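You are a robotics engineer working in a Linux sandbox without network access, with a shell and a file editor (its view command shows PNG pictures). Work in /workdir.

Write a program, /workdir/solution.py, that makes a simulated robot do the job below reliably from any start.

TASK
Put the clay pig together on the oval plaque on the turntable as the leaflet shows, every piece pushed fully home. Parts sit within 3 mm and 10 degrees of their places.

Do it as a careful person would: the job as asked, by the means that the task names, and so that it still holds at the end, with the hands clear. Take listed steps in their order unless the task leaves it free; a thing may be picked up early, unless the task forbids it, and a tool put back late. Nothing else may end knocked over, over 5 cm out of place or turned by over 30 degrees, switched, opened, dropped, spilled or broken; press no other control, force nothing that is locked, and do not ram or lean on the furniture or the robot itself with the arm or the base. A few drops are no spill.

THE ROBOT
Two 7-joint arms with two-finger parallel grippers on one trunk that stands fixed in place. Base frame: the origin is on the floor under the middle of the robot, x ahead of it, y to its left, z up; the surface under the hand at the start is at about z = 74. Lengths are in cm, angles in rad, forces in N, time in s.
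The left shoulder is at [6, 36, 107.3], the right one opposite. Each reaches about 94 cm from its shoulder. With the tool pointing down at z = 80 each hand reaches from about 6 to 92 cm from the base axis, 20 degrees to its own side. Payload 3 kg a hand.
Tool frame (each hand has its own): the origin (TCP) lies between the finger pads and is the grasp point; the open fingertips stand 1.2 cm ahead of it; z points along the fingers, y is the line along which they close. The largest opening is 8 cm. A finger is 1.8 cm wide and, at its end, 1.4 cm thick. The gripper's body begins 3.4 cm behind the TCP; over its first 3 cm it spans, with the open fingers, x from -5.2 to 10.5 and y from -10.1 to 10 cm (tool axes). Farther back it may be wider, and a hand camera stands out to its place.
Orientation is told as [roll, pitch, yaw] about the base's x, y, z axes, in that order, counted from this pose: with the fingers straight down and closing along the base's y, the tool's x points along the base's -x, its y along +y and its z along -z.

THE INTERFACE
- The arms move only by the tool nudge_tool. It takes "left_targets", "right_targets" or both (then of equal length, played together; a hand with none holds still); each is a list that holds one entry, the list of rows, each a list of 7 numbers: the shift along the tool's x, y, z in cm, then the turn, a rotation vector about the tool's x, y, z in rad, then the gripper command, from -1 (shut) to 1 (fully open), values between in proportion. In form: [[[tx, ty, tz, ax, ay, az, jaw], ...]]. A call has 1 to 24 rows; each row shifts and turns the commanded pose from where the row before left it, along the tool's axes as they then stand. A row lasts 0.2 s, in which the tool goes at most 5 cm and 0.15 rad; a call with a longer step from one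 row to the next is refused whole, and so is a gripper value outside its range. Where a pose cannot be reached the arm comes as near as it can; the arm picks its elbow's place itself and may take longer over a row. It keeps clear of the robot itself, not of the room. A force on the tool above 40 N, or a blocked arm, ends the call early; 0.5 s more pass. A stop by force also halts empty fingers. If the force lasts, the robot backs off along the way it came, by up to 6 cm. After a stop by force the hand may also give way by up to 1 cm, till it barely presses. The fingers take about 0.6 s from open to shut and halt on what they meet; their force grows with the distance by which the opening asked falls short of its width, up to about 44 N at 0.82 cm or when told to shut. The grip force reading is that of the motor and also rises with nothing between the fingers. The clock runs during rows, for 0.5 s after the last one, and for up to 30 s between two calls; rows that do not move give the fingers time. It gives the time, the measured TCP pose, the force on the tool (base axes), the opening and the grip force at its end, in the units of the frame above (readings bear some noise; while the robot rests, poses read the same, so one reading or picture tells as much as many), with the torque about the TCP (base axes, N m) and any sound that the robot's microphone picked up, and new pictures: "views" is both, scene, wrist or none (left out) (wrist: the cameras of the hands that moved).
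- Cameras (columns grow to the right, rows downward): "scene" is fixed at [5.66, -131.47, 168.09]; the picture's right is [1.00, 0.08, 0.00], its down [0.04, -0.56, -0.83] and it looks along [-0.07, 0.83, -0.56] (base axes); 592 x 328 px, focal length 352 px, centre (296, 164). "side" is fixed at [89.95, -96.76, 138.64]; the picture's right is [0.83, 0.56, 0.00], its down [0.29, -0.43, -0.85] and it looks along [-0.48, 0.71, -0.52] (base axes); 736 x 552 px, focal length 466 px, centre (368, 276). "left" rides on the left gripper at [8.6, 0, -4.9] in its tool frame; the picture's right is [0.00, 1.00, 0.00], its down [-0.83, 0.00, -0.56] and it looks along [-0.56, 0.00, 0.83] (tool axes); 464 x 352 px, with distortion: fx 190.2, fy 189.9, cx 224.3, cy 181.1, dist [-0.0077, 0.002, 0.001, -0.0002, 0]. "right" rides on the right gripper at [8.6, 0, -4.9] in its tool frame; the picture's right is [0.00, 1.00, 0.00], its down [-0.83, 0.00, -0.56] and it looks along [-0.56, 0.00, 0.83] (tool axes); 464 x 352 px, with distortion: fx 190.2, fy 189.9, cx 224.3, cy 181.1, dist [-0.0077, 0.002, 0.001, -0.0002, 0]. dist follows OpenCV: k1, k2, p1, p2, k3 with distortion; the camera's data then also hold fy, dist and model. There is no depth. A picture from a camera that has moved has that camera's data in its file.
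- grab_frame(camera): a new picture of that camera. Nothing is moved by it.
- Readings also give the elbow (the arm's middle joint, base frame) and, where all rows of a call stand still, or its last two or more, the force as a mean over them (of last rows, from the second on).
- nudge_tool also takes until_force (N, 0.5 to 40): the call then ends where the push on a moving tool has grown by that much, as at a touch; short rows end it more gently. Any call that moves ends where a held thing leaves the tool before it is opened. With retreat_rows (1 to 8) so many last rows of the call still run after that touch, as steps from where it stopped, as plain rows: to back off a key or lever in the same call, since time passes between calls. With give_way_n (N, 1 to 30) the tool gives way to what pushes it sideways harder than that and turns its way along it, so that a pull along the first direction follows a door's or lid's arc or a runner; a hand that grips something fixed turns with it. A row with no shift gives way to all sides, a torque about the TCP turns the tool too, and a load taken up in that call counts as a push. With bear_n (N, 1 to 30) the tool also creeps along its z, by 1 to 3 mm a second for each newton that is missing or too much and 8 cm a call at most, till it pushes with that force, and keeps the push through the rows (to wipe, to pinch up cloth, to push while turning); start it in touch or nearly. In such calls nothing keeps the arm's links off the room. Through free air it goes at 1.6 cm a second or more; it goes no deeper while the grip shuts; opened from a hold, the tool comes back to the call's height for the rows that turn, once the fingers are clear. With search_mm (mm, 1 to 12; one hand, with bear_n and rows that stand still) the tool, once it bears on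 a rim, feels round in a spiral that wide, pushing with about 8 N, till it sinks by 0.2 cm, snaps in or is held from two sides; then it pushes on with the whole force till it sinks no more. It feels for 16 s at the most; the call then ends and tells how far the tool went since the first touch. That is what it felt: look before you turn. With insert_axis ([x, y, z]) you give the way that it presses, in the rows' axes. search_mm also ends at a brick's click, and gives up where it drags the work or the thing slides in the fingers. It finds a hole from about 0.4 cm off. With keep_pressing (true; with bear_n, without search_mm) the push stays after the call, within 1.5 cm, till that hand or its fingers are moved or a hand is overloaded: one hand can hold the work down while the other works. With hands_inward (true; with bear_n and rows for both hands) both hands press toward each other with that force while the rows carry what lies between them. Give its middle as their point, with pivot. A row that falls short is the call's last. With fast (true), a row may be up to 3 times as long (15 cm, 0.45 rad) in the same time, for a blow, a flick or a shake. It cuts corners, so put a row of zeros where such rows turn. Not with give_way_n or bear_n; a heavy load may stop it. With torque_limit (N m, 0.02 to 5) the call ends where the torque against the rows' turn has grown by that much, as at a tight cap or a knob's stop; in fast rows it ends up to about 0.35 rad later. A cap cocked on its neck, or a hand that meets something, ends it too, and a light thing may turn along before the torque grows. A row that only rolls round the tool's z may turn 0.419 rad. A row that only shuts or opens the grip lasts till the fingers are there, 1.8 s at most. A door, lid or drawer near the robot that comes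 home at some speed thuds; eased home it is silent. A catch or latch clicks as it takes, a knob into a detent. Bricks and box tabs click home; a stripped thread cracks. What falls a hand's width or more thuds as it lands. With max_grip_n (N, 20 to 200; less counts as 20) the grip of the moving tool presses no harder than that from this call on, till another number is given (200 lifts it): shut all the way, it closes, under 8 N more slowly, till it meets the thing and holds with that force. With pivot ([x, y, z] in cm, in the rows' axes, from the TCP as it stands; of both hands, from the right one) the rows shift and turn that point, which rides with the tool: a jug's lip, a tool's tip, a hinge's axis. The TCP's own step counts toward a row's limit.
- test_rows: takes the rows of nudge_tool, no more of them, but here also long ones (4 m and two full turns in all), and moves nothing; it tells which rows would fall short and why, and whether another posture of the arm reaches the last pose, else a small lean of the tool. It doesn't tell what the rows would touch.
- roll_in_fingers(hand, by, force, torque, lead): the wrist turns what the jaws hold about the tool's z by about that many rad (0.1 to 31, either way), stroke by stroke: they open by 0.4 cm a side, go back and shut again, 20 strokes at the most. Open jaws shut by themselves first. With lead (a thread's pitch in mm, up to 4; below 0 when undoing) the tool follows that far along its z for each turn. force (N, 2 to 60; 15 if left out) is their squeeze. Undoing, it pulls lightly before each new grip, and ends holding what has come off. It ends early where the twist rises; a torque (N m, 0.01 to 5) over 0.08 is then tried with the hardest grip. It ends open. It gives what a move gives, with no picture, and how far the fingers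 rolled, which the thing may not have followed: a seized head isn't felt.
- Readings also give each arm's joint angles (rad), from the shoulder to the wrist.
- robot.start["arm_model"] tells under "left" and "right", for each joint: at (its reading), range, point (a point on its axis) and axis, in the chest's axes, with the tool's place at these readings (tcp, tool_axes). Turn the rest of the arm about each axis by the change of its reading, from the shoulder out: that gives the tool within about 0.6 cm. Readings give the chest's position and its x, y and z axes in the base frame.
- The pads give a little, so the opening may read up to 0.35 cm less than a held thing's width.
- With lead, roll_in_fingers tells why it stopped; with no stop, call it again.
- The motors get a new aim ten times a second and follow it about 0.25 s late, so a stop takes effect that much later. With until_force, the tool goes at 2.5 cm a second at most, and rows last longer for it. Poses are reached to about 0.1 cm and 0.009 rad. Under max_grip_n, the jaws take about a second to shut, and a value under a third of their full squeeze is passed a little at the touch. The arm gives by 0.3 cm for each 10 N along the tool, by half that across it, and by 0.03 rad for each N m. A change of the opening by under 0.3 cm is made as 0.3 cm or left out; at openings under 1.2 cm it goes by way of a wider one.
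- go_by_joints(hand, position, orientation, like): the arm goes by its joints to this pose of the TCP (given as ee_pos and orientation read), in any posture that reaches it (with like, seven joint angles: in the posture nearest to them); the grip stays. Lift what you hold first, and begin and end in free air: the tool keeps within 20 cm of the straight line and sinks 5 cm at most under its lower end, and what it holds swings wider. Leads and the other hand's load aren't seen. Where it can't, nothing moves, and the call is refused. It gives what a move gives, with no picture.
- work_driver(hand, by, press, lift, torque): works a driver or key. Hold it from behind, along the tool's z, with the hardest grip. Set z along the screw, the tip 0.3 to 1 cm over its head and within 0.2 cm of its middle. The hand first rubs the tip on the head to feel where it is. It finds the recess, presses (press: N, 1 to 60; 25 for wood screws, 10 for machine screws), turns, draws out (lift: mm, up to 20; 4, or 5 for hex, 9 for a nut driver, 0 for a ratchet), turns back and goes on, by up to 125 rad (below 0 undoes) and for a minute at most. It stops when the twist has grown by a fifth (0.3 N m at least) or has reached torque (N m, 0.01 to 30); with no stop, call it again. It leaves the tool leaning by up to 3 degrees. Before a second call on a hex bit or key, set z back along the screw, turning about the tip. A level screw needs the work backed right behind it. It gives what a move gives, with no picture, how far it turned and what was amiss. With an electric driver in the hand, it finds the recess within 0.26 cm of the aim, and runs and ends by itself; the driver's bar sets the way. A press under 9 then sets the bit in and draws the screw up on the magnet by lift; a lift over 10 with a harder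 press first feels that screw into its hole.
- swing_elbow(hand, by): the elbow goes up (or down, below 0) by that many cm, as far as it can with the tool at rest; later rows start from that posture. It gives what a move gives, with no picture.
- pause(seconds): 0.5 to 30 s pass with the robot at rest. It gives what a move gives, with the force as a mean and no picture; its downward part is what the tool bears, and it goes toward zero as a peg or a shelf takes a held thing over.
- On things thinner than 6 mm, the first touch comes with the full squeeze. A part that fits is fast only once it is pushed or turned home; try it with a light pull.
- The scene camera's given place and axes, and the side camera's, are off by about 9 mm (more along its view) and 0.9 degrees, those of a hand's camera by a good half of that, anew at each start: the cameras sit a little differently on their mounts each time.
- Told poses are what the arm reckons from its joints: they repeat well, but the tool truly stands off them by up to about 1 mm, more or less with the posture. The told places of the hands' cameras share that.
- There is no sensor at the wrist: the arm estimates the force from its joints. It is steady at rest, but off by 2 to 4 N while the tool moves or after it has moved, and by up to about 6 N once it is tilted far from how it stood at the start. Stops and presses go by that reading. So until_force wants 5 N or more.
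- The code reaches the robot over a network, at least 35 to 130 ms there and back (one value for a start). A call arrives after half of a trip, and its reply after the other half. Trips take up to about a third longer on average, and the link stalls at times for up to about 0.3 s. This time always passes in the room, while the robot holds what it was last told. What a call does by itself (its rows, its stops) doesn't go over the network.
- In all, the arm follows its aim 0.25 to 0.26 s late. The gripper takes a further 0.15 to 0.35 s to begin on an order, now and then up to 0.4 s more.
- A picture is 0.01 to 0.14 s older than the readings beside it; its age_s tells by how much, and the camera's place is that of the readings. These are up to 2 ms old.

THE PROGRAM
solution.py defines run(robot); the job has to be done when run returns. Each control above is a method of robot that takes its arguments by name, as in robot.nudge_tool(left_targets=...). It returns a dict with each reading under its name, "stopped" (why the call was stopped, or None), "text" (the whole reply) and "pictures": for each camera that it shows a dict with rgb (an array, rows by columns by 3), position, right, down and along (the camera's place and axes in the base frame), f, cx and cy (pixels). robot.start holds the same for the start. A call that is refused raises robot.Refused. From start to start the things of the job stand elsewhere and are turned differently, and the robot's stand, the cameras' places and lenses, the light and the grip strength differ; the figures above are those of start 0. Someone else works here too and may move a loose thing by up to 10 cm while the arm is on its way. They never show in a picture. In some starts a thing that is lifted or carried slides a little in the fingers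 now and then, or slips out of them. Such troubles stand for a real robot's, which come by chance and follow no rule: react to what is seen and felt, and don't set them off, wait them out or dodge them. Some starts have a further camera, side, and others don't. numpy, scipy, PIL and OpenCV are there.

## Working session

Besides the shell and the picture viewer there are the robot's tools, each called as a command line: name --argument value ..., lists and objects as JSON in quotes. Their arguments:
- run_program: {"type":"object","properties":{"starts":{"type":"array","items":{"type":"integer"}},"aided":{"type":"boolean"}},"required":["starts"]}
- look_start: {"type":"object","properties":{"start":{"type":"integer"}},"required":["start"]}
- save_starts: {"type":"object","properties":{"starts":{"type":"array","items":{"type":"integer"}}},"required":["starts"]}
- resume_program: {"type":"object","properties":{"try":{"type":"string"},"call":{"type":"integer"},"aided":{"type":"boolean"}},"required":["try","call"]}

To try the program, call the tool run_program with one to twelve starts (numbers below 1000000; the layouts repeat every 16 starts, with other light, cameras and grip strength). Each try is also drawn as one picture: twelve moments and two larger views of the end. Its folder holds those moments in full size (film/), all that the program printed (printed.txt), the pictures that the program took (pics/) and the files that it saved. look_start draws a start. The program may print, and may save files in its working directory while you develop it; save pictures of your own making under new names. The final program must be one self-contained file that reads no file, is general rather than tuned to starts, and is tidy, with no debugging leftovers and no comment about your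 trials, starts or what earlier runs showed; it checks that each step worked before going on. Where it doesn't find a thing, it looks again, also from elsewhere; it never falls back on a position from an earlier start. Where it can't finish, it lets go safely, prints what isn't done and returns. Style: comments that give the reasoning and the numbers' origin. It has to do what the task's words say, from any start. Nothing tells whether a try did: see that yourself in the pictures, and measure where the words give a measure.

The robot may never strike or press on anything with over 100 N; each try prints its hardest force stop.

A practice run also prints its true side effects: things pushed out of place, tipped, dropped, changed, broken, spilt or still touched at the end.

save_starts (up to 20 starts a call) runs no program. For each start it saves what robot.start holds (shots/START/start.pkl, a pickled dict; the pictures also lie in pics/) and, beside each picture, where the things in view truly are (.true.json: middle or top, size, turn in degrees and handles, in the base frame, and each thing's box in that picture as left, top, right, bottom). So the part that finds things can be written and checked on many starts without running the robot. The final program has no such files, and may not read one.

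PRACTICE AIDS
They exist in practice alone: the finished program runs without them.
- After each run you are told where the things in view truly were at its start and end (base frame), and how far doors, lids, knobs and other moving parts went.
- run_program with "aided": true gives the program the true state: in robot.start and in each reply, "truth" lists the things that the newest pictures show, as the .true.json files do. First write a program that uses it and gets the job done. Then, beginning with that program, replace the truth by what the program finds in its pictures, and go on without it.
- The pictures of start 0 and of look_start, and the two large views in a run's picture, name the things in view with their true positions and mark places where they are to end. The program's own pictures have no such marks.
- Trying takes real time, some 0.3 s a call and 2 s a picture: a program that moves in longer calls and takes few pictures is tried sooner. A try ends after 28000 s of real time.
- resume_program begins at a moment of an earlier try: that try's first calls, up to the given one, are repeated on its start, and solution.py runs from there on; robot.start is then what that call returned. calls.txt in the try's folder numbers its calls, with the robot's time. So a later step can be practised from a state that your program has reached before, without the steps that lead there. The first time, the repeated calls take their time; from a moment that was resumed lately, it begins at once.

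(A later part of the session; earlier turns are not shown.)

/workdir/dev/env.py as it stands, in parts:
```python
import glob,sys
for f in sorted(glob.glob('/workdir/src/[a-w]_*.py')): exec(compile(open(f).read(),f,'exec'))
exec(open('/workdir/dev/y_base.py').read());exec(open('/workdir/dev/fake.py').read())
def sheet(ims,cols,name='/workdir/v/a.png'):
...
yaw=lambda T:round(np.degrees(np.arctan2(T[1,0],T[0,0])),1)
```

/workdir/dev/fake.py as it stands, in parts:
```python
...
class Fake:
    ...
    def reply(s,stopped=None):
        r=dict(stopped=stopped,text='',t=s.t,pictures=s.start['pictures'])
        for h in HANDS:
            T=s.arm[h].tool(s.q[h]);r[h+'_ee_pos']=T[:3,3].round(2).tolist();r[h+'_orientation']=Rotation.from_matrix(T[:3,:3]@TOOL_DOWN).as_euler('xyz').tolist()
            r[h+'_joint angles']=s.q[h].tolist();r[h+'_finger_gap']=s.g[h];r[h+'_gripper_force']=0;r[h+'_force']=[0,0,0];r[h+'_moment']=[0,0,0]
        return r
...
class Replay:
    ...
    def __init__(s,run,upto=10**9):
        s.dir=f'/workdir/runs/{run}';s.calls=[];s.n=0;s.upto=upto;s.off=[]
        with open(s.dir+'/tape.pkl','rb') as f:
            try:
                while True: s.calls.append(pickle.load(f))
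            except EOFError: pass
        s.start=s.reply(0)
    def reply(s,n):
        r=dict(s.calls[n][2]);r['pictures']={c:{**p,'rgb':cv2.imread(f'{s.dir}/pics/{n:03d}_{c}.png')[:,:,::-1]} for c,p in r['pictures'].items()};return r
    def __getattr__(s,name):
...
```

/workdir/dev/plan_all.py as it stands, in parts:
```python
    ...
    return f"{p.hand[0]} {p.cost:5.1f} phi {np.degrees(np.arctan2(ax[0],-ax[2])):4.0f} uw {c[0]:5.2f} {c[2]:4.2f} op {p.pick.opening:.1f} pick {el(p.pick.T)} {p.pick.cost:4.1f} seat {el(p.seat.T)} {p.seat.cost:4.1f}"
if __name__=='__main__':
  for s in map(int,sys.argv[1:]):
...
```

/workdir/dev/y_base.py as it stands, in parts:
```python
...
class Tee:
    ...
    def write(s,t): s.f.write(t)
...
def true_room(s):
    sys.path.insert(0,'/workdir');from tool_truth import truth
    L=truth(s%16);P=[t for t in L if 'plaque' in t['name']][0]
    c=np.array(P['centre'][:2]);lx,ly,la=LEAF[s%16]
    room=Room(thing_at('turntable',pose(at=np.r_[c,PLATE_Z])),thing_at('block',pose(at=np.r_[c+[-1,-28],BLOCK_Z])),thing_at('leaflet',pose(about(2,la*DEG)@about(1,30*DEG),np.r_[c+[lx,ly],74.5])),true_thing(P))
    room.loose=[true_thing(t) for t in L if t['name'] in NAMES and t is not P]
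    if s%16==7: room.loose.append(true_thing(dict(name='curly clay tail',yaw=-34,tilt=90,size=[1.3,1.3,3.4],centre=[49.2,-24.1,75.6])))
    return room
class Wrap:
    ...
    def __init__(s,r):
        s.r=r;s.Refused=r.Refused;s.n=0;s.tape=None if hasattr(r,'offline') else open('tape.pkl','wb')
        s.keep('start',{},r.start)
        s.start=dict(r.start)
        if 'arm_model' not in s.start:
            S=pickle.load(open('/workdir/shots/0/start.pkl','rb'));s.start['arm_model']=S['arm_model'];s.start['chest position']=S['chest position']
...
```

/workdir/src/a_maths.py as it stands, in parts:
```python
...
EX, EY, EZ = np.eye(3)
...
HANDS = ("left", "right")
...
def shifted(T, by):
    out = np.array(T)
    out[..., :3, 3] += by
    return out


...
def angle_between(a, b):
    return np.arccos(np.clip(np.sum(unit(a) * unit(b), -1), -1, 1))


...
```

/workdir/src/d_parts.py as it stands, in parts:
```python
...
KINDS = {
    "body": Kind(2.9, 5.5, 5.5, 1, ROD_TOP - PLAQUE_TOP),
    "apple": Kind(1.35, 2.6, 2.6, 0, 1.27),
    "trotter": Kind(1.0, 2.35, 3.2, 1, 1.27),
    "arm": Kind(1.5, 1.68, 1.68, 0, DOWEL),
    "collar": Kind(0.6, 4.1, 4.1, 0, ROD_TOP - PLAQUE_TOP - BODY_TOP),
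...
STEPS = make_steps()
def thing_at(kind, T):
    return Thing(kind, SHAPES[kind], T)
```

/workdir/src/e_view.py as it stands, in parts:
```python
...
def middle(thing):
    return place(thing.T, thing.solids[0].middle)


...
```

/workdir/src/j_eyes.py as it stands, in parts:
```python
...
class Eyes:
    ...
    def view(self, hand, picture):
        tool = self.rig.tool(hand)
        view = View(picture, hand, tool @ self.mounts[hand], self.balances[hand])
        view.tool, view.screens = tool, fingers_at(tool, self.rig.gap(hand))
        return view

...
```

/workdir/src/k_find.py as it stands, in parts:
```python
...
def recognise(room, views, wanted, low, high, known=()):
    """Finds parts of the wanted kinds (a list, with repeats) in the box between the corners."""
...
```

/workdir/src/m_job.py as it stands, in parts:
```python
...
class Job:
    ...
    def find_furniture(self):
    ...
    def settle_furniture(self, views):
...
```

run_program --starts '[32,34,35,36,39,43]'

```text
start 32: the program ran to its end; ended at 60 s after 40 calls; force stops 0; side effects: none; picture: runs/015_start32/film.png
truly, at the start (base frame, cm): clay arm middle [47.9, -26.5, 76.0], turned -102.0 degrees; clay arm middle [75.4, -32.4, 75.7], turned 146.0 degrees; clay pig body middle [72.1, 23.0, 77.6], turned -90.0 degrees; clay collar middle [73.7, 15.0, 75.4], turned 116.0 degrees; clay snout middle [51.3, -22.8, 76.2], turned 179.0 degrees; pointed clay hat middle [52.6, -29.5, 76.9], turned -30.0 degrees; clay ear middle [76.0, -39.6, 75.5], turned 125.0 degrees; clay ear middle [75.7, -36.0, 75.5], turned 17.0 degrees; clay pig head middle [72.1, 34.0, 77.2], turned -90.0 degrees; clay trotter middle [56.5, 40.8, 75.9], turned 61.0 degrees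; clay trotter middle [79.7, 8.4, 75.9], turned -107.0 degrees; clay apple middle [79.7, 37.9, 76.1], turned 115.0 degrees; dowel block middle [64.1, -28.0, 75.8], turned -90.0 degrees; oval clay plaque middle [65.1, 0.0, 85.9], turned -90.0 degrees; figure turntable plate middle [65.1, 0.0, 80.3], turned to 0.0 degrees (shut 0.0, open 360.0); figure turntable middle [65.1, 0.0, 77.1], turned -90.0 degrees
truly, at the end (base frame, cm): clay arm middle [47.9, -26.5, 76.0], turned -102.0 degrees; clay arm middle [75.4, -32.4, 75.7], turned 146.0 degrees; curly clay tail middle [80.6, -3.2, 75.6], turned -108.0 degrees; clay pig body middle [72.1, 23.0, 77.6], turned -90.0 degrees; clay collar middle [73.7, 15.0, 75.4], turned 116.0 degrees; clay snout middle [51.3, -22.8, 76.2], turned 179.0 degrees; pointed clay hat middle [52.6, -29.5, 76.9], turned -30.0 degrees; clay ear middle [76.0, -39.6, 75.5], turned 125.0 degrees; clay ear middle [75.7, -36.0, 75.5], turned 17.0 degrees; clay pig head middle [72.1, 34.0, 77.2], turned -90.0 degrees; clay trotter middle [56.5, 40.8, 75.9], turned 61.0 degrees; clay trotter middle [79.7, 8.4, 75.9], turned -107.0 degrees; clay apple middle [79.7, 37.9, 76.1], turned 115.0 degrees; dowel block middle [64.1, -28.0, 75.8], turned -90.0 degrees; oval clay plaque middle [65.1, 0.0, 85.9], turned -90.0 degrees; figure turntable plate middle [65.1, 0.0, 80.3], turned to 0.0 degrees (shut 0.0, open 360.0)
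truly, parts that move: figure turntable plate turns from 0 (shut) to 360 (open) degrees: 0 at the start, 0 to 0 on the way, 0 at the end

start 34: the program ran to its end; ended at 48 s after 36 calls; force stops 0; side effects: none; picture: runs/015_start34/film.png
truly, at the start (base frame, cm): clay arm middle [72.7, -40.6, 75.7], turned -25.0 degrees; clay arm middle [48.0, -47.8, 75.7], turned -158.0 degrees; curly clay tail middle [44.8, -44.5, 75.6], turned -175.0 degrees; clay pig body middle [67.1, 13.0, 77.6], turned -90.0 degrees; clay collar middle [56.3, 27.9, 75.4], turned -29.0 degrees; clay snout middle [52.9, -53.3, 76.2], turned -116.0 degrees; pointed clay hat middle [70.2, -44.8, 76.9], turned 39.0 degrees; clay ear middle [49.1, -33.6, 75.5], turned 16.0 degrees; clay ear middle [47.7, -43.5, 75.5], turned -86.0 degrees; clay pig head middle [67.1, 24.0, 77.2], turned -90.0 degrees; clay trotter middle [80.4, 16.8, 75.0], turned -1.0 degrees; clay trotter middle [74.5, 6.1, 75.9], turned -65.0 degrees; clay apple middle [51.2, 7.3, 76.1], turned 84.0 degrees; dowel block middle [59.1, -38.0, 75.8], turned -90.0 degrees; oval clay plaque middle [60.1, -10.0, 85.9], turned -90.0 degrees; figure turntable plate middle [60.1, -10.0, 80.3], turned to 0.0 degrees (shut 0.0, open 360.0)
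truly, at the end (base frame, cm): clay arm middle [72.7, -40.6, 75.7], turned -25.0 degrees; clay arm middle [48.0, -47.8, 75.7], turned -158.0 degrees; curly clay tail middle [44.8, -44.5, 75.6], turned -175.0 degrees; clay pig body middle [67.1, 13.0, 77.6], turned -90.0 degrees; clay collar middle [56.3, 27.9, 75.4], turned -29.0 degrees; clay snout middle [52.9, -53.3, 76.2], turned -116.0 degrees; pointed clay hat middle [70.2, -44.8, 76.9], turned 39.0 degrees; clay ear middle [49.1, -33.6, 75.5], turned 16.0 degrees; clay ear middle [47.7, -43.5, 75.5], turned -86.0 degrees; clay pig head middle [67.1, 24.0, 77.2], turned -90.0 degrees; clay trotter middle [80.4, 16.8, 75.0], turned -1.0 degrees; clay trotter middle [74.5, 6.1, 75.9], turned -65.0 degrees; clay apple middle [51.2, 7.3, 76.1], turned 84.0 degrees; dowel block middle [59.1, -38.0, 75.8], turned -90.0 degrees; oval clay plaque middle [60.1, -10.0, 85.9], turned -90.0 degrees; figure turntable plate middle [60.1, -10.0, 80.3], turned to 0.0 degrees (shut 0.0, open 360.0)
truly, parts that move: figure turntable plate turns from 0 (shut) to 360 (open) degrees: 0 at the start, 0 to 0 on the way, 0 at the end

start 35: the program ran to its end; ended at 61 s after 40 calls; force stops 0; side effects: none; picture: runs/015_start35/film.png
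truly, at the start (base frame, cm): clay arm middle [60.9, -50.3, 75.7], turned 77.0 degrees; clay arm middle [62.5, -27.0, 75.7], turned -61.0 degrees; curly clay tail middle [68.1, -49.9, 75.6], turned 161.0 degrees; clay pig body middle [67.1, 13.0, 77.6], turned -90.0 degrees; clay collar middle [52.5, 28.9, 75.4], turned -89.0 degrees; clay snout middle [56.2, -52.4, 76.2], turned 110.0 degrees; pointed clay hat middle [47.7, -25.9, 76.9], turned 38.0 degrees; clay ear middle [73.3, -27.4, 75.5], turned 13.0 degrees; clay ear middle [47.0, -33.3, 75.5], turned -83.0 degrees; clay pig head middle [67.1, 24.0, 77.2], turned -90.0 degrees; clay trotter middle [76.5, 20.6, 75.9], turned -24.0 degrees; clay trotter middle [82.1, 4.9, 75.2], turned 115.0 degrees; clay apple middle [50.8, 7.3, 76.1], turned 6.0 degrees; oval clay plaque middle [60.1, -10.0, 85.9], turned -90.0 degrees; figure turntable plate middle [60.1, -10.0, 80.3], turned to 0.0 degrees (shut 0.0, open 360.0); figure turntable middle [60.1, -10.0, 77.1], turned -90.0 degrees
truly, at the end (base frame, cm): clay arm middle [60.9, -50.3, 75.7], turned 77.0 degrees; clay arm middle [62.5, -27.0, 75.7], turned -61.0 degrees; curly clay tail middle [68.1, -49.9, 75.6], turned 161.0 degrees; clay pig body middle [67.1, 13.0, 77.6], turned -90.0 degrees; clay collar middle [52.5, 28.9, 75.4], turned -89.0 degrees; clay snout middle [56.2, -52.4, 76.2], turned 110.0 degrees; pointed clay hat middle [47.7, -25.9, 76.9], turned 38.0 degrees; clay ear middle [73.3, -27.4, 75.5], turned 13.0 degrees; clay ear middle [47.0, -33.3, 75.5], turned -83.0 degrees; clay pig head middle [67.1, 24.0, 77.2], turned -90.0 degrees; clay trotter middle [76.5, 20.6, 75.9], turned -24.0 degrees; clay trotter middle [82.1,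 4.9, 75.2], turned 115.0 degrees; clay apple middle [50.8, 7.3, 76.1], turned 6.0 degrees; dowel block middle [59.1, -38.0, 75.8], turned -90.0 degrees; oval clay plaque middle [60.1, -10.0, 85.9], turned -90.0 degrees; figure turntable plate middle [60.1, -10.0, 80.3], turned to 0.0 degrees (shut 0.0, open 360.0)
truly, parts that move: figure turntable plate turns from 0 (shut) to 360 (open) degrees: 0 at the start, 0 to 0 on the way, 0 at the end

start 36: the program ran to its end; ended at 56 s after 38 calls; force stops 0; side effects: none; picture: runs/015_start36/film.png
truly, at the start (base frame, cm): clay arm middle [58.3, -26.4, 75.7], turned 98.0 degrees; clay arm middle [85.0, -22.2, 75.7], turned 12.0 degrees; curly clay tail middle [83.0, -26.7, 75.6], turned -39.0 degrees; clay pig body middle [77.1, 28.0, 77.6], turned -90.0 degrees; clay collar middle [85.0, 16.1, 75.4], turned -140.0 degrees; clay snout middle [87.0, 1.1, 75.3], turned -32.0 degrees; pointed clay hat middle [79.7, -17.5, 76.9], turned -99.0 degrees; clay ear middle [87.1, -15.3, 75.9], turned 33.0 degrees; clay ear middle [69.3, -36.5, 75.5], turned -31.0 degrees; clay pig head middle [77.1, 39.0, 77.2], turned -90.0 degrees; clay trotter middle [62.7, 37.2, 75.9], turned -116.0 degrees; clay trotter middle [65.0, 32.4, 75.9], turned -169.0 degrees; clay apple middle [55.5, 18.5, 76.1], turned 72.0 degrees; dowel block middle [69.1, -23.0, 75.8], turned -90.0 degrees; oval clay plaque middle [70.1, 5.0, 85.9], turned -90.0 degrees; figure turntable plate middle [70.1, 5.0, 80.3], turned to 0.0 degrees (shut 0.0, open 360.0)
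truly, at the end (base frame, cm): clay arm middle [58.3, -26.4, 75.7], turned 98.0 degrees; clay arm middle [85.0, -22.2, 75.7], turned 12.0 degrees; curly clay tail middle [83.0, -26.7, 75.6], turned -39.0 degrees; clay pig body middle [77.1, 28.0, 77.6], turned -90.0 degrees; clay collar middle [85.0, 16.1, 75.4], turned -140.0 degrees; clay snout middle [87.0, 1.1, 75.3], turned -32.0 degrees; pointed clay hat middle [79.7, -17.5, 76.9], turned -99.0 degrees; clay ear middle [87.1, -15.3, 75.9], turned 33.0 degrees; clay ear middle [69.3, -36.5, 75.5], turned -31.0 degrees; clay pig head middle [77.1, 39.0, 77.2], turned -90.0 degrees; clay trotter middle [62.7, 37.2, 75.9], turned -116.0 degrees; clay trotter middle [65.0, 32.4, 75.9], turned -169.0 degrees; clay apple middle [55.5, 18.5, 76.1], turned 72.0 degrees; dowel block middle [69.1, -23.0, 75.8], turned -90.0 degrees; oval clay plaque middle [70.1, 5.0, 85.9], turned -90.0 degrees; figure turntable plate middle [70.1, 5.0, 80.3], turned to 0.0 degrees (shut 0.0, open 360.0)
truly, parts that move: figure turntable plate turns from 0 (shut) to 360 (open) degrees: 0 at the start, 0 to 0 on the way, 0 at the end

start 39: the program ran to its end; ended at 50 s after 38 calls; force stops 0; side effects: none; picture: runs/015_start39/film.png
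truly, at the start (base frame, cm): clay arm middle [49.3, -15.7, 75.7], turned 2.0 degrees; clay arm middle [49.5, -34.8, 75.7], turned -104.0 degrees; curly clay tail middle [49.2, -24.1, 75.6], turned -34.0 degrees; clay pig body middle [67.1, 28.0, 77.6], turned -90.0 degrees; clay collar middle [75.0, 27.1, 75.4], turned -24.0 degrees; clay snout middle [63.9, -10.0, 76.2], turned 56.0 degrees; pointed clay hat middle [58.8, -13.4, 76.9], turned 176.0 degrees; clay ear middle [70.7, -20.1, 75.5], turned -45.0 degrees; clay ear middle [69.0, -16.1, 75.5], turned -179.0 degrees; clay pig head middle [67.1, 39.0, 77.2], turned -90.0 degrees; clay trotter middle [45.9, 19.4, 75.9], turned 84.0 degrees; clay trotter middle [54.4, 45.4, 75.9], turned -126.0 degrees; clay apple middle [73.4, 16.4, 76.1], turned 9.0 degrees; oval clay plaque middle [60.1, 5.0, 85.9], turned -90.0 degrees; figure turntable plate middle [60.1, 5.0, 80.3], turned to -0.0 degrees (shut 0.0, open 360.0); dowel block middle [59.1, -23.0, 75.8], turned -90.0 degrees
truly, at the end (base frame, cm): clay arm middle [49.3, -15.7, 75.7], turned 2.0 degrees; clay arm middle [49.5, -34.8, 75.7], turned -104.0 degrees; curly clay tail middle [49.2, -24.1, 75.6], turned -34.0 degrees; clay pig body middle [67.1, 28.0, 77.6], turned -90.0 degrees; clay collar middle [75.0, 27.1, 75.4], turned -24.0 degrees; clay snout middle [63.9, -10.0, 76.2], turned 56.0 degrees; pointed clay hat middle [58.8, -13.4, 76.9], turned 176.0 degrees; clay ear middle [70.7, -20.1, 75.5], turned -45.0 degrees; clay ear middle [69.0, -16.1, 75.5], turned -179.0 degrees; clay pig head middle [67.1, 39.0, 77.2], turned -90.0 degrees; clay trotter middle [45.9, 19.4, 75.9], turned 84.0 degrees; clay trotter middle [54.4, 45.4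, 75.9], turned -126.0 degrees; clay apple middle [73.4, 16.4, 76.1], turned 9.0 degrees; dowel block middle [59.1, -23.0, 75.8], turned -90.0 degrees; oval clay plaque middle [60.1, 5.0, 85.9], turned -90.0 degrees; figure turntable plate middle [60.1, 5.0, 80.3], turned to -0.0 degrees (shut 0.0, open 360.0)
truly, parts that move: figure turntable plate turns from 0 (shut) to 360 (open) degrees: -0 at the start, -0 to -0 on the way, -0 at the end

start 43: the program ran to its end; ended at 58 s after 39 calls; force stops 0; side effects: none; picture: runs/015_start43/film.png
truly, at the start (base frame, cm): clay arm middle [44.5, -37.7, 75.7], turned -79.0 degrees; clay arm middle [59.0, -42.6, 75.7], turned 124.0 degrees; curly clay tail middle [63.5, -22.7, 75.6], turned 3.0 degrees; clay pig body middle [62.1, 23.0, 77.6], turned -90.0 degrees; clay collar middle [70.3, 27.7, 75.4], turned -63.0 degrees; clay snout middle [68.1, -13.2, 76.2], turned -16.0 degrees; pointed clay hat middle [42.0, -16.9, 76.9], turned -157.0 degrees; clay ear middle [71.2, -8.0, 75.5], turned -77.0 degrees; clay ear middle [64.0, -17.3, 75.5], turned 152.0 degrees; clay pig head middle [62.1, 34.0, 77.2], turned -90.0 degrees; clay trotter middle [48.5, 17.8, 75.9], turned 94.0 degrees; clay trotter middle [68.3, 40.3, 75.9], turned 147.0 degrees; clay apple middle [41.8, 18.8, 76.1], turned -101.0 degrees; oval clay plaque middle [55.1, 0.0, 85.9], turned -90.0 degrees; figure turntable plate middle [55.1, 0.0, 80.3], turned to 0.0 degrees (shut 0.0, open 360.0); dowel block middle [54.1, -28.0, 75.8], turned -90.0 degrees
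truly, at the end (base frame, cm): clay arm middle [44.5, -37.7, 75.7], turned -79.0 degrees; clay arm middle [59.0, -42.6, 75.7], turned 124.0 degrees; curly clay tail middle [63.5, -22.7, 75.6], turned 3.0 degrees; clay pig body middle [62.1, 23.0, 77.6], turned -90.0 degrees; clay collar middle [70.3, 27.7, 75.4], turned -63.0 degrees; clay snout middle [68.1, -13.2, 76.2], turned -16.0 degrees; pointed clay hat middle [42.0, -16.9, 76.9], turned -157.0 degrees; clay ear middle [71.2, -8.0, 75.5], turned -77.0 degrees; clay ear middle [64.0, -17.3, 75.5], turned 152.0 degrees; clay pig head middle [62.1, 34.0, 77.2], turned -90.0 degrees; clay trotter middle [68.3, 40.3, 75.9], turned 147.0 degrees; clay apple middle [41.8, 18.8, 76.1], turned -101.0 degrees; dowel block middle [54.1, -28.0, 75.8], turned -90.0 degrees; sealed red paint pot middle [106.6, -42.7, 77.1], turned -78.0 degrees; sealed green paint pot middle [109.1, -34.7, 77.1], turned -78.0 degrees; oval clay plaque middle [55.1, 0.0, 85.9], turned -90.0 degrees
truly, parts that move: figure turntable plate turns from 0 (shut) to 360 (open) degrees: 0 at the start, 0 to 0 on the way, 0 at the end
```

```bash
cd /workdir; export OPENBLAS_NUM_THREADS=1; ls runs/015_start32/pics | tr '\n' ' '; tail -1 runs/015_start32/log.txt; cat dev/mont.py; python3 dev/mont.py 4 'runs/015_start32/pics/0*_left.png' 'runs/015_start32/pics/0*_right.png'
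```

```text
000_left.json 000_left.png 000_right.json 000_right.png 000_scene.json 000_scene.png 000_side.json 000_side.png 004_left.json 004_left.png 006_left.json 006_left.png 009_left.json 009_left.png 011_left.json 011_left.png 014_left.json 014_left.png 019_left.json 019_left.png 021_left.json 021_left.png 024_left.json 024_left.png 029_right.json 029_right.png 033_right.json 033_right.png 035_right.json 035_right.png 039_right.json 039_right.png 041_right.json 041_right.png 044_right.json 044_right.png 046_right.json 046_right.png 050_right.json 050_right.png [array([65.16, -0.01, 80.81]), array([ 64.12, -28.07,  76.7 ]), array([84.38, 12.08, 74.54])] 18 real 101.61946201324463 cpu 3.860401007
import sys,glob,cv2,numpy as np
fs=[f for a in sys.argv[2:] for f in sorted(glob.glob(a))]
cols=int(sys.argv[1]);ims=[cv2.resize(cv2.imread(f),(464,352)) for f in fs]
for im,f in zip(ims,fs): cv2.putText(im,f.split('/')[-1][:-4],(3,12),0,.45,(0,255,0),1)
while len(ims)%cols: ims.append(ims[0]*0)
cv2.imwrite('/workdir/v/a.png',np.vstack([np.hstack(ims[i:i+cols]) for i in range(0,len(ims),cols)]))
```

View /workdir/v/a.png

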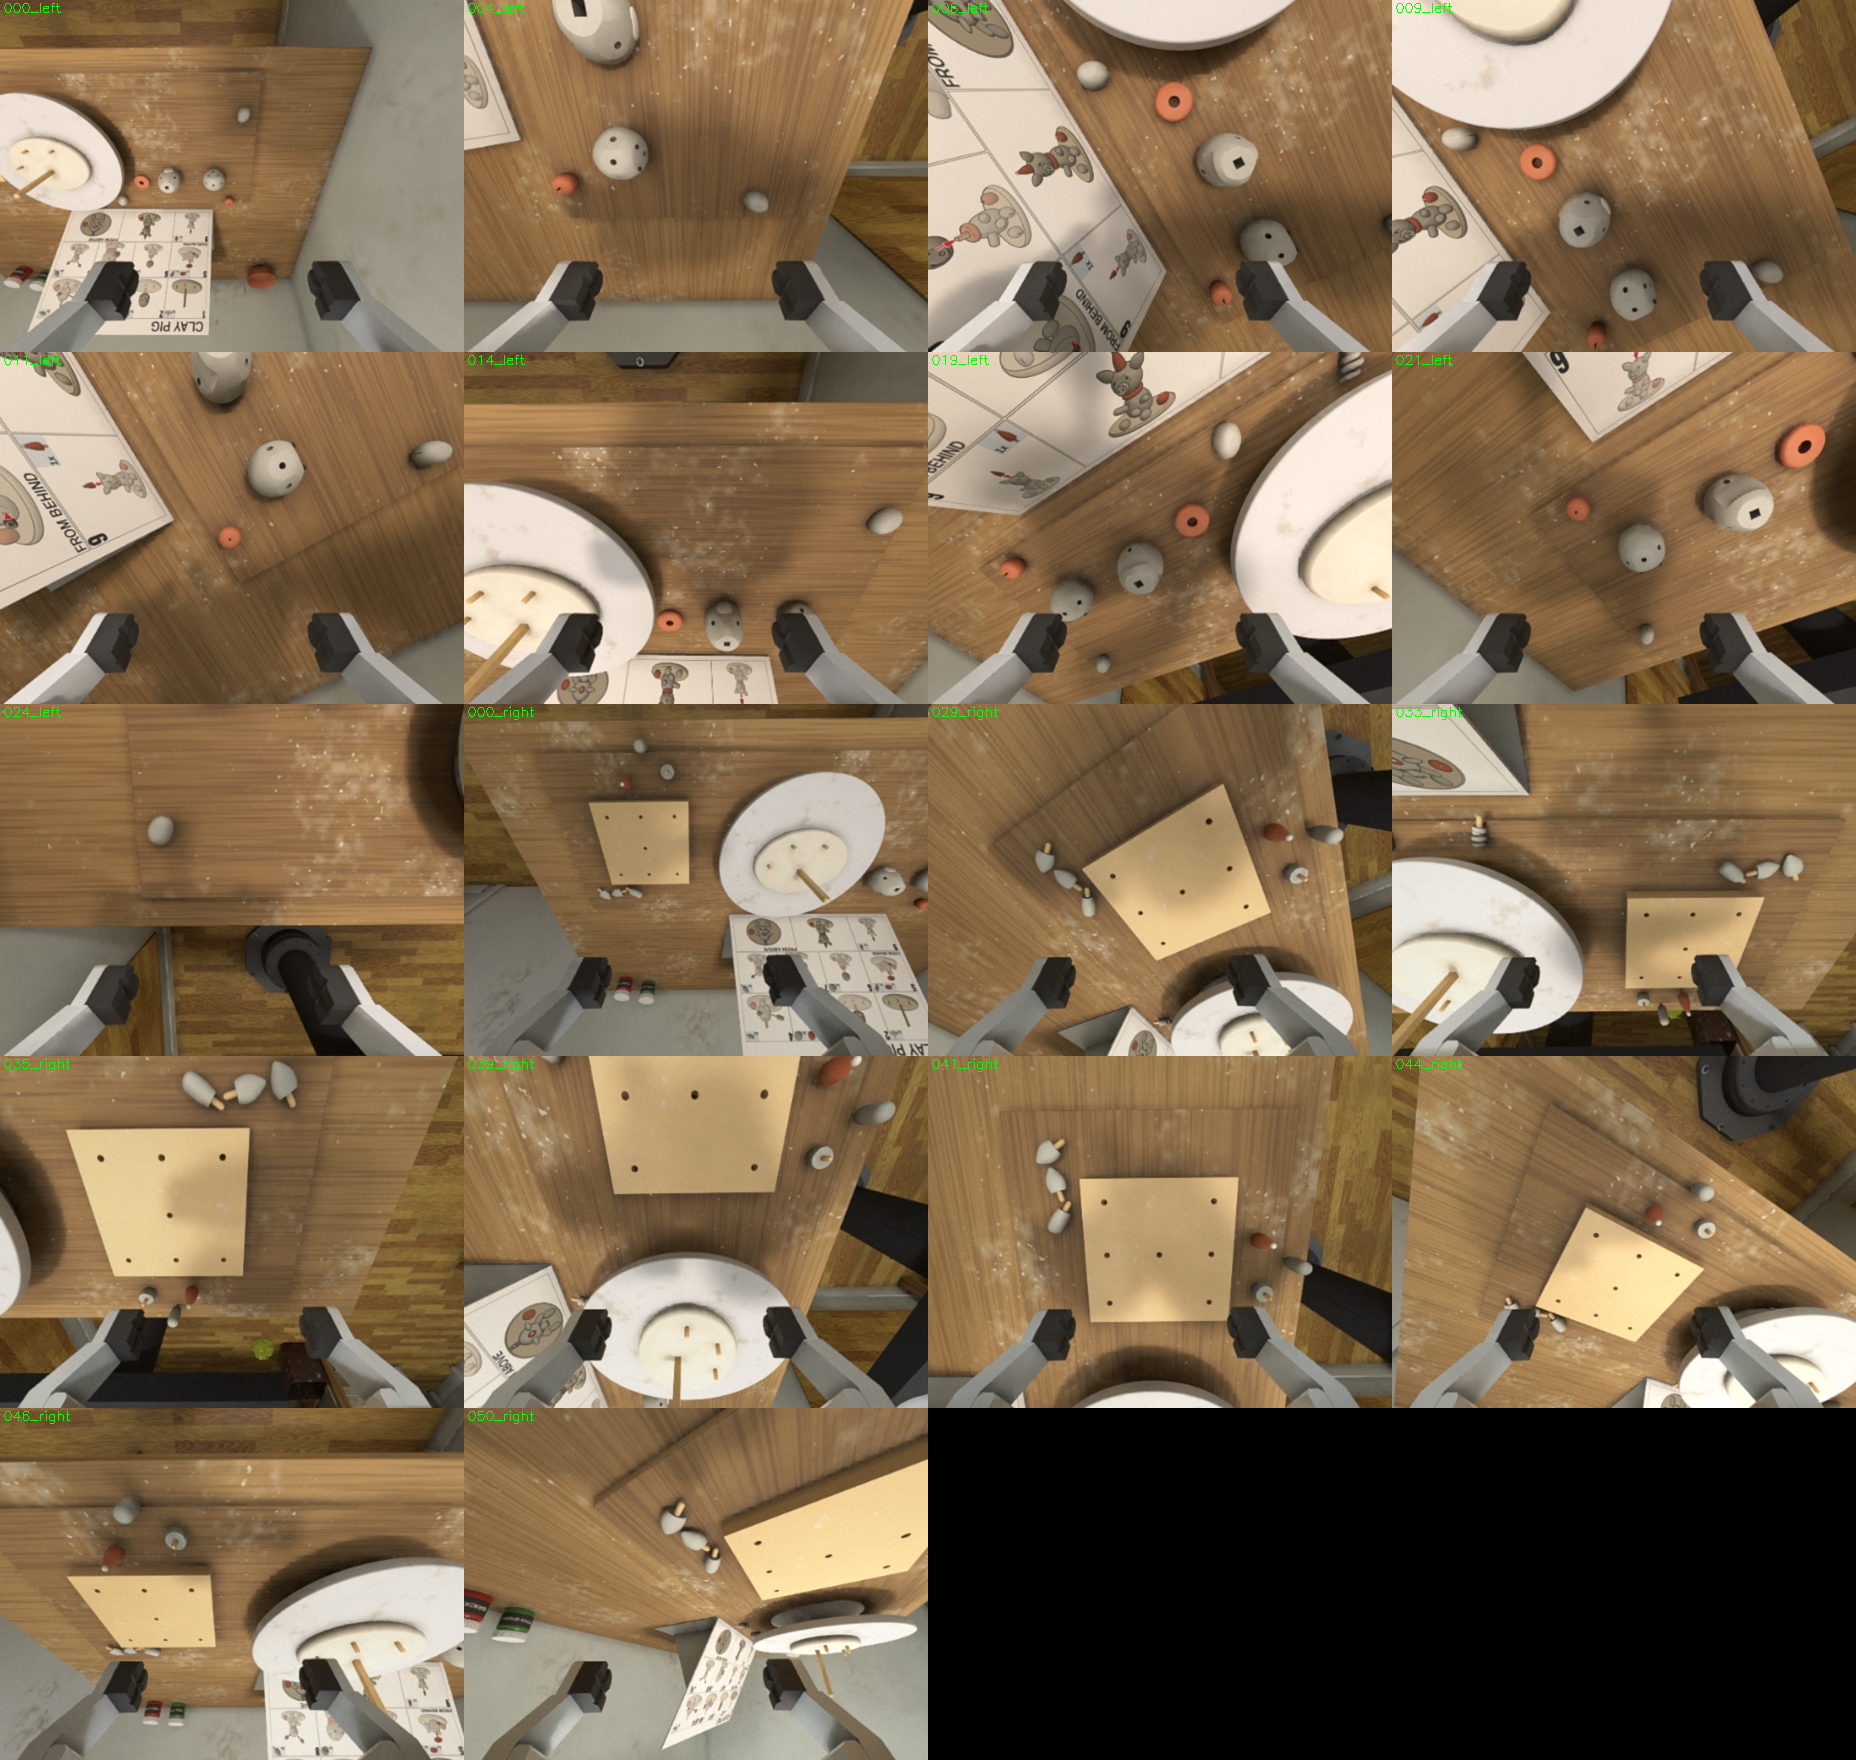

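```bash
cd /workdir; export OPENBLAS_NUM_THREADS=1; cat >> dev/env.py <<'E'
def tape_job(run,upto=10**9):
    "job with furniture settled and all views of a tape"
    rp=Replay(run);job=Job(Wrap(rp));job.find_furniture();V=list(job.eyes.first)
    for n,(name,k,r) in enumerate(rp.calls[:upto]):
        if name=='grab_frame':
            job.rig.read=rp.reply(n);V.append(job.eyes.view(k['camera'],job.rig.read['pictures'][k['camera']]));V[-1].n=n
    job.settle_furniture(V);return job,V
E
cat > dev/t_find.py <<'E'
exec(open('/workdir/dev/env.py').read())
def report(found,R,verbose=False):
    o=[];bad=0;E=[]
    for t in R.loose:
        c=[f for f in found if f.kind==t.kind and np.linalg.norm(middle(f)-middle(t))<1.2]
        f=c[0] if c else thing_at(t.kind,shifted(t.T,9.9*EZ));a=np.degrees(angle_between(f.T[:3,2],t.T[:3,2]));d=np.linalg.norm(middle(f)-middle(t))*10
        if t.kind=='collar': a=min(a,180-a)
        r=np.degrees(angle_between(f.T[:3,0],t.T[:3,0])) if KINDS[t.kind].turns else 0
        if t.kind not in('head','body'): r=min(r,180-r)
        flag=d>2.5 or a>12 or r>12;bad+=flag
        o.append(f"{t.kind[:3]} {d:.1f}/{a:.0f}/{r:.0f}" if flag else '');E.append(d)
        if flag or verbose: print('      ',t.kind,middle(t)-np.r_[R.centre,0],t.T[:3,2],[(c.kind[:3],*map(float,c.info),int(np.degrees(angle_between(c.T[:3,2],t.T[:3,2])))) for c in sorted(recognise.all,key=lambda c:-c.info[0]) if np.linalg.norm(middle(c)-middle(t))<1.3][:4])
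    return ' '.join(filter(None,o))+f' median {np.median(E):.1f}'
if __name__=='__main__':
  for run in sys.argv[1:]:
    s=int(run.split('start')[1]);job,V=tape_job(run);R=true_room(s);room=job.room;t0=time.time()
    print(run,'plaque',room.plaque.T[:3,3]-R.plaque.T[:3,3],yaw(room.plaque.T),'block',room.block.T[:3,3]-R.block.T[:3,3])
    F=recognise(room,V,[k for k,_ in STEPS],np.r_[room.centre+[-21,-52],73.8],np.r_[room.centre+[27,52],82])
    print('   ',round(time.time()-t0,1),len(recognise.all),report(F,R))
E
(python3 dev/t_find.py 015_start32 015_start34 015_start35 > /tmp/a.txt 2>&1 &) ; python3 dev/t_find.py 015_start36 015_start39 015_start43; sleep 3; cat /tmp/a.txt
```

```text
Traceback (most recent call last):
  File "/workdir/dev/t_find.py", line 16, in <module>
    s=int(run.split('start')[1]);job,V=tape_job(run);R=true_room(s);room=job.room;t0=time.time()
                                       ~~~~~~~~^^^^^
  File "<string>", line 35, in tape_job
  File "<string>", line 34, in __init__
FileNotFoundError: [Errno 2] No such file or directory: '/workdir/runs/015_start32/tape.pkl'Traceback (most recent call last):
  File "/workdir/dev/t_find.py", line 16, in <module>
    s=int(run.split('start')[1]);job,V=tape_job(run);R=true_room(s);room=job.room;t0=time.time()
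                                       ~~~~~~~~^^^^^
  File "<string>", line 35, in tape_job
  File "<string>", line 34, in __init__
FileNotFoundError: [Errno 2] No such file or directory: '/workdir/runs/015_start36/tape.pkl'
```

```bash
cd /workdir; ls -la runs/015_start32 runs/013_start0 | head -40; head -5 runs/015_start32/calls.txt; cat runs/015_start32/printed.txt | head; cat runs/015_start32/pics/004_left.json; head -8 runs/015_start32/log.txt | cut -c1-200
```

```text
runs/013_start0:
total 6368
drwxr-xr-x  4 agent agent    4096 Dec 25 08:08 .
drwxr-xr-x 31 agent agent    4096 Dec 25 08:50 ..
-rw-r--r--  1 agent agent     516 Jan  1  1970 calls.txt
drwxr-xr-x  2 agent agent    4096 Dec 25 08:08 film
-rw-r--r--  1 agent agent 1517340 Jan  1  1970 film.png
-rw-r--r--  1 agent agent 4914290 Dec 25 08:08 log.pkl
-rw-r--r--  1 agent agent    1358 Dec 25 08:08 log.txt
drwxr-xr-x  2 agent agent    4096 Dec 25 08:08 pics
-rw-r--r--  1 agent agent       0 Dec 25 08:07 printed.txt
-rw-r--r--  1 agent agent   58123 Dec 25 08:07 solution.py

runs/015_start32:
total 1844
drwxr-xr-x  4 agent agent    4096 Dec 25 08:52 .
drwxr-xr-x 31 agent agent    4096 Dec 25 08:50 ..
-rw-r--r--  1 agent agent     874 Jan  1  1970 calls.txt
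drwxr-xr-x  2 agent agent    4096 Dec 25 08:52 film
-rw-r--r--  1 agent agent 1775085 Jan  1  1970 film.png
-rw-r--r--  1 agent agent    2405 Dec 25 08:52 log.txt
drwxr-xr-x  2 agent agent    4096 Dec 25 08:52 pics
-rw-r--r--  1 agent agent       0 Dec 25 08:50 printed.txt
-rw-r--r--  1 agent agent   84921 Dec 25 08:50 solution.py
1 2.5 s go_by_joints
2 5.3 s go_by_joints
3 5.4 s grab_frame
4 8.2 s go_by_joints
5 8.3 s grab_frame
{"position": [65.04, 27.43, 97.63], "right": [-1.0, 0.0028, 0.0023], "down": [0.0035, 0.897, 0.442], "along": [-0.0008, 0.442, -0.897], "f": 190.2, "cx": 224.3, "cy": 181.1, "fy": 189.9, "dist": [-0.0077, 0.002, 0.001, -0.0002, 0], "model": "radial", "age_s": 0.069}#1    2.5 r go_by  -> [37.97, -33.03, 108.0] F[1.3, 0.6, 1.3] M[0.06, 0.14, -0.11] g8.0/0.1 
#2    5.3 l go_by  -> [65.04, 35.39, 91.55] F[0.3, -1.3, 0.8] M[0.15, 0.04, -0.16] g8.0/0.2 
#4    8.2 l go_by  -> [80.97, 23.16, 90.56] F[1.0, -0.5, 1.1] M[0.09, 0.19, -0.11] g8.0/0.2 
#6   10.7 l go_by  -> [67.99, 23.16, 90.59] F[0.7, -1.0, 0.0] M[0.25, 0.14, -0.15] g8.0/0.0 
#8   13.3 l go_by  -> [81.01, 39.21, 90.61] F[1.4, -0.9, 0.4] M[0.09, 0.19, -0.19] g8.0/0.1 
#10   16.7 l go_by  -> [55.5, 18.04, 91.57] F[1.4, -1.0, -1.2] M[0.05, 0.21, -0.01] g8.0/0.0 
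#12   19.4 l go_by  -> [62.92, 17.03, 91.65] F[0.9, -0.9, -0.4] M[-0.08, 0.2, 0.03] g8.0/0.1 
#13   21.8 l go_by  -> [70.03, 17.17, 91.56] F[1.3, -2.6, 0.4] M[0.18, 0.15, -0.06] g8.0/0.0 
```

```bash
cd /workdir; export OPENBLAS_NUM_THREADS=1
python3 - <<'E'
import re
s=open('dev/y_base.py').read()
s=s.replace("None if hasattr(r,'offline') else","None if type(r).__name__ in('Fake','Replay') else")
open('dev/y_base.py','w').write(s)
s=open('dev/fake.py').read()
s=s.replace("""        s.start=s.reply(0)
""","""        names=sorted({f.split('/')[-1][:3] for f in glob.glob(s.dir+'/pics/*.png')},key=int)
        s.names=dict(zip([n for n,c in enumerate(s.calls) if c[2]['pictures']],names))
        s.start=s.reply(0)
""").replace("{n:03d}_{c}.png","{s.names[n]}_{c}.png")
s='import glob\n'+s
open('dev/fake.py','w').write(s)
E
cat > dev/mk_tape.py <<'E'
"rebuild a tape (grab_frames only) for runs that lack one"
exec(open('/workdir/dev/env.py').read())
import re
for run in sys.argv[1:]:
    d=f'/workdir/runs/{run}';s=int(run.split('start')[1]);S=pickle.load(open(f'/workdir/shots/{s%16}/start.pkl','rb'))
    J=lambda f:{**json.load(open(f)),'rgb':None}
    S={**S,'pictures':{h:J(f'{d}/pics/000_{h}.json') for h in HANDS}}
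    L={int(m[0]):(m[1],json.loads(m[2])) for m in re.findall(r'#(\d+) +[\d.]+ (\w) go_by +-> (\[.*?\])',open(d+'/log.txt').read())}
    calls=[l.split() for l in open(d+'/calls.txt')];grabs=[int(c[0]) for c in calls if c[-1]=='grab_frame']
    files=[f for f in sorted(glob.glob(d+'/pics/*.json')) if '/000_' not in f]
    ax=lambda p:Rotation.from_matrix(np.array([p['right'],p['down'],p['along']]).T).as_matrix()
    with open(d+'/tape.pkl','wb') as o:
        pickle.dump(('start',{},S),o)
        for n,f in zip(grabs,files):
            h=f.split('_')[-1][:-5];p=J(f);assert L[n-1][0]==h[0]
            Rt=ax(p)@ax(S['pictures'][h]).T@Rotation.from_euler('xyz',S[h+'_orientation']).as_matrix()
            pickle.dump(('grab_frame',{'camera':h},{**S,h+'_ee_pos':L[n-1][1],h+'_orientation':Rotation.from_matrix(Rt).as_euler('xyz').tolist(),'pictures':{h:p}}),o)
E
python3 dev/mk_tape.py $(ls runs | grep ^015)
(python3 dev/t_find.py 015_start32 015_start34 015_start35 > /tmp/a.txt 2>&1 &) ; python3 dev/t_find.py 015_start36 015_start39 015_start43; sleep 5; cat /tmp/a.txt
```

```text
015_start36 plaque [5.79 5.89 0.01] 50.7 block [ 0.21 -0.18 -0.01]
       apple [-14.6   13.5   76.15] [0. 0. 1.] []
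       arm [-11.14 -31.31  75.71] [0.99 0.14 0.02] []
       arm [ 15.04 -27.86  75.71] [ 0.21 -0.98  0.02] []
       collar [14.9  11.1  75.43] [0. 0. 1.] []
       ear [ -1.11 -42.02  75.5 ] [-0.52 -0.86  0.  ] []
       ear [ 17.   -20.3   76.51] [0. 0. 1.] [('tro', 1.29, 0.21, 1.0, 0), ('tro', 1.27, 0.2, 1.0, 0), ('ear', 1.26, 0.37, 1.0, 0), ('tro', 1.26, 0.2, 1.0, 179)]
       body [ 6.96 23.   77.6 ] [0. 0. 1.] []
       head [ 7.08 34.   77.24] [0. 0. 1.] []
       snout [16.9  -3.9  75.88] [0. 0. 1.] [('hea', -1.49, -0.07, 0.0, 120), ('bod', -6.2, -0.22, 0.0, 95)]
       trotter [-7.4  32.2  75.95] [0. 0. 1.] []
       trotter [-5.1  27.4  75.95] [0. 0. 1.] []
       tail [ 12.56 -32.12  75.6 ] [-0.63 -0.78  0.  ] []
       hat [  9.6  -22.5   77.25] [0. 0. 1.] []
    166.7 2792 app 99.0/0/0 arm 99.0/0/0 arm 99.0/0/0 col 99.0/0/0 ear 99.0/0/0 ear 99.0/0/0 bod 99.0/0/0 hea 99.0/0/0 sno 99.0/0/0 tro 99.0/0/0 tro 99.0/0/0 tai 99.0/0/0 hat 99.0/0/0 median 99.0
015_start39 plaque [-0.32  0.16  0.02] -90.1 block [-0.36 -0.07 -0.01]
       apple [13.3  11.4  76.15] [0. 0. 1.] [('hea', 3.7, 0.17, 1.0, 0), ('hea', 3.61, 0.18, 0.0, 77), ('hea', 3.59, 0.19, 0.0, 132), ('tro', 1.31, 0.27, 0.0, 87)]
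       arm [-10.78 -21.37  75.71] [ 0.03 -1.    0.02] []
       arm [-11.25 -39.64  75.71] [-0.97  0.24  0.02] []
       collar [14.9  22.1  75.43] [0. 0. 1.] []
       ear [  8.89 -20.49  75.5 ] [-0.02  1.    0.  ] []
       ear [ 10.17 -25.53  75.5 ] [-0.71 -0.71  0.  ] []
       body [ 6.96 23.   77.6 ] [0. 0. 1.] []
       head [ 7.08 34.   77.24] [0. 0. 1.] []
       snout [  3.8  -15.    76.78] [0. 0. 1.] [('bod', 7.33, 0.32, 0.0, 40), ('hea', 6.36, 0.33, 0.0, 48), ('hea', 6.28, 0.33, 0.0, 48), ('hea', 6.03, 0.33, 0.0, 66)]
       trotter [-14.2   14.4   75.95] [0. 0. 1.] []
       trotter [-5.7  40.4  75.95] [0. 0. 1.] []
       hat [ -1.3  -18.4   77.25] [0. 0. 1.] [('tro', 2.77, 0.49, 0.0, 87), ('ear', 2.25, 0.46, 1.0, 0), ('arm', 0.77, 0.18, 0.0, 153)]
       tail [-11.23 -29.59  75.6 ] [-0.56 -0.83  0.  ] []
    135.3 2824 app 99.0/0/0 arm 99.0/0/0 arm 99.0/0/0 col 99.0/0/0 ear 99.0/0/0 ear 99.0/0/0 bod 99.0/0/0 hea 99.0/0/0 sno 99.0/0/0 tro 99.0/0/0 tro 99.0/0/0 hat 99.0/0/0 tai 99.0/0/0 median 99.0
015_start43 plaque [-0.33 -0.63  0.02] -90.0 block [-0.23 -0.54  0.12]
       apple [-13.3   18.8   76.15] [0. 0. 1.] []
       arm [-11.26 -37.83  75.71] [-0.98 -0.19  0.02] []
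       arm [  4.46 -42.23  75.71] [0.83 0.56 0.02] []
       collar [15.2  27.7  75.43] [0. 0. 1.] []
       ear [  9.19 -16.76  75.5 ] [0.47 0.88 0.  ] []
       ear [15.51 -8.14 75.5 ] [-0.97 -0.22  0.  ] [('arm', 2.26, 0.45, 1.0, 138)]
       body [ 6.96 23.   77.6 ] [0. 0. 1.] []
       head [ 7.08 34.   77.24] [0. 0. 1.] [('hea', -7.69, -0.35, 0.0, 54), ('hea', -8.05, -0.38, 0.0, 28), ('hea', -8.54, -0.4, 0.0, 27)]
       snout [ 13.   -13.2   76.78] [0. 0. 1.] []
       trotter [-6.6  17.8  75.95] [0. 0. 1.] []
       trotter [13.2  40.3  75.95] [0. 0. 1.] [('tro', -1.22, -0.24, 0.0, 90), ('tro', -1.97, -0.32, 0.0, 84)]
       tail [  8.43 -23.24  75.6 ] [ 0.05 -1.    0.  ] []
       hat [-13.1  -16.9   77.25] [0. 0. 1.] []
    161.1 3319 app 99.0/0/0 arm 99.0/0/0 arm 99.0/0/0 col 99.0/0/0 ear 99.0/0/0 ear 99.0/0/0 bod 99.0/0/0 hea 99.0/0/0 sno 99.0/0/0 tro 99.0/0/0 tro 99.0/0/0 tai 99.0/0/0 hat 99.0/0/0 median 99.0
015_start32 plaque [-5.22 -1.68 -0.  ] 15.9 block [ 0.23  0.27 -0.03]
       apple [14.6  37.9  76.15] [0. 0. 1.] []
       arm [-17.2  -26.5   76.67] [0. 0. 1.] []
       arm [ 10.67 -31.84  75.71] [0.56 0.83 0.02] []
       collar [ 8.6  15.   75.43] [0. 0. 1.] []
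       ear [ 10.78 -36.58  75.5 ] [ 0.29 -0.96  0.  ] []
       ear [ 11.41 -39.26  75.5 ] [0.83 0.56 0.  ] []
       body [ 6.96 23.   77.6 ] [0. 0. 1.] []
       head [ 7.08 34.   77.24] [0. 0. 1.] []
       snout [-13.9  -22.8   75.62] [ 0.  0. -1.] []
       trotter [-8.6  40.8  75.95] [0. 0. 1.] []
       trotter [14.6   8.4  75.95] [0. 0. 1.] []
       tail [14.98 -3.02 75.6 ] [-0.95  0.33  0.  ] []
       hat [-12.5  -29.5   77.25] [0. 0. 1.] []
    46.6 1178 app 99.0/0/0 arm 99.0/0/0 arm 99.0/0/0 col 99.0/0/0 ear 99.0/0/0 ear 99.0/0/0 bod 99.0/0/0 hea 99.0/0/0 sno 99.0/0/0 tro 99.0/0/0 tro 99.0/0/0 tai 99.0/0/0 hat 99.0/0/0 median 99.0
015_start34 plaque [-4.84 -6.97  0.01] -89.1 block [-0.43 -0.64  0.03]
       apple [-8.9  17.3  76.15] [0. 0. 1.] []
       arm [-12.35 -37.18  75.71] [-0.37  0.93  0.02] []
       arm [ 12.32 -31.21  75.71] [-0.42 -0.91  0.02] []
       collar [-3.8  37.9  75.43] [0. 0. 1.] []
       ear [-13.01 -33.54  75.5 ] [-1.   -0.07  0.  ] []
       ear [-10.83 -24.19  75.5 ] [ 0.28 -0.96  0.  ] [('tro', 1.16, 0.18, 1.0, 90)]
       body [ 6.96 23.   77.6 ] [0. 0. 1.] []
       head [ 7.08 34.   77.24] [0. 0. 1.] []
       snout [ -7.2  -43.3   76.78] [0. 0. 1.] []
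       trotter [14.4  16.1  75.95] [0. 0. 1.] []
       trotter [20.3  26.8  74.95] [-0. -0. -1.] []
       tail [-15.35 -33.96  75.6 ] [-0.09  1.    0.  ] []
       hat [ 10.1  -34.8   77.25] [0. 0. 1.] []
    34.0 672 app 99.0/0/0 arm 99.0/0/0 arm 99.0/0/0 col 99.0/0/0 ear 99.0/0/0 ear 99.0/0/0 bod 99.0/0/0 hea 99.0/0/0 sno 99.0/0/0 tro 99.0/0/0 tro 99.0/0/0 tai 99.0/0/0 hat 99.0/0/0 median 99.0
015_start35 plaque [-6.45 -6.25 -0.01] -76.2 block [ 6.48 -0.73 -0.02]
       apple [-9.3  17.3  76.15] [0. 0. 1.] []
       arm [  1.45 -40.45  75.71] [ 0.97 -0.22  0.02] []
       arm [  1.81 -17.32  75.71] [-0.87 -0.48  0.02] []
       collar [-7.6  38.9  75.43] [0. 0. 1.] []
       ear [-13.71 -23.37  75.5 ] [-0.99 -0.12  0.  ] [('ear', 3.17, 0.79, 1.0, 2), ('sno', 2.32, 0.7, 1.0, 90), ('ear', 2.31, 0.57, 1.0, 147), ('tai', 1.81, 0.6, 1.0, 158)]
       ear [ 13.34 -17.99  75.5 ] [ 0.22 -0.97  0.  ] []
       body [ 6.96 23.   77.6 ] [0. 0. 1.] []
       head [ 7.08 34.   77.24] [0. 0. 1.] []
       snout [ -3.9  -42.4   76.78] [0. 0. 1.] []
       trotter [16.4  30.6  75.95] [0. 0. 1.] []
       trotter [22.05 15.02 75.2 ] [0.91 0.42 0.  ] []
       tail [  8.18 -39.38  75.6 ] [0.33 0.95 0.  ] []
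       hat [-12.4  -15.9   77.25] [0. 0. 1.] []
    193.7 3091 app 99.0/0/0 arm 99.0/0/0 arm 99.0/0/0 col 99.0/0/0 ear 9.7/3/3 ear 99.0/0/0 bod 99.0/0/0 hea 99.0/0/0 sno 99.0/0/0 tro 99.0/0/0 tro 99.0/0/0 tai 99.0/0/0 hat 99.0/0/0 median 99.0
```

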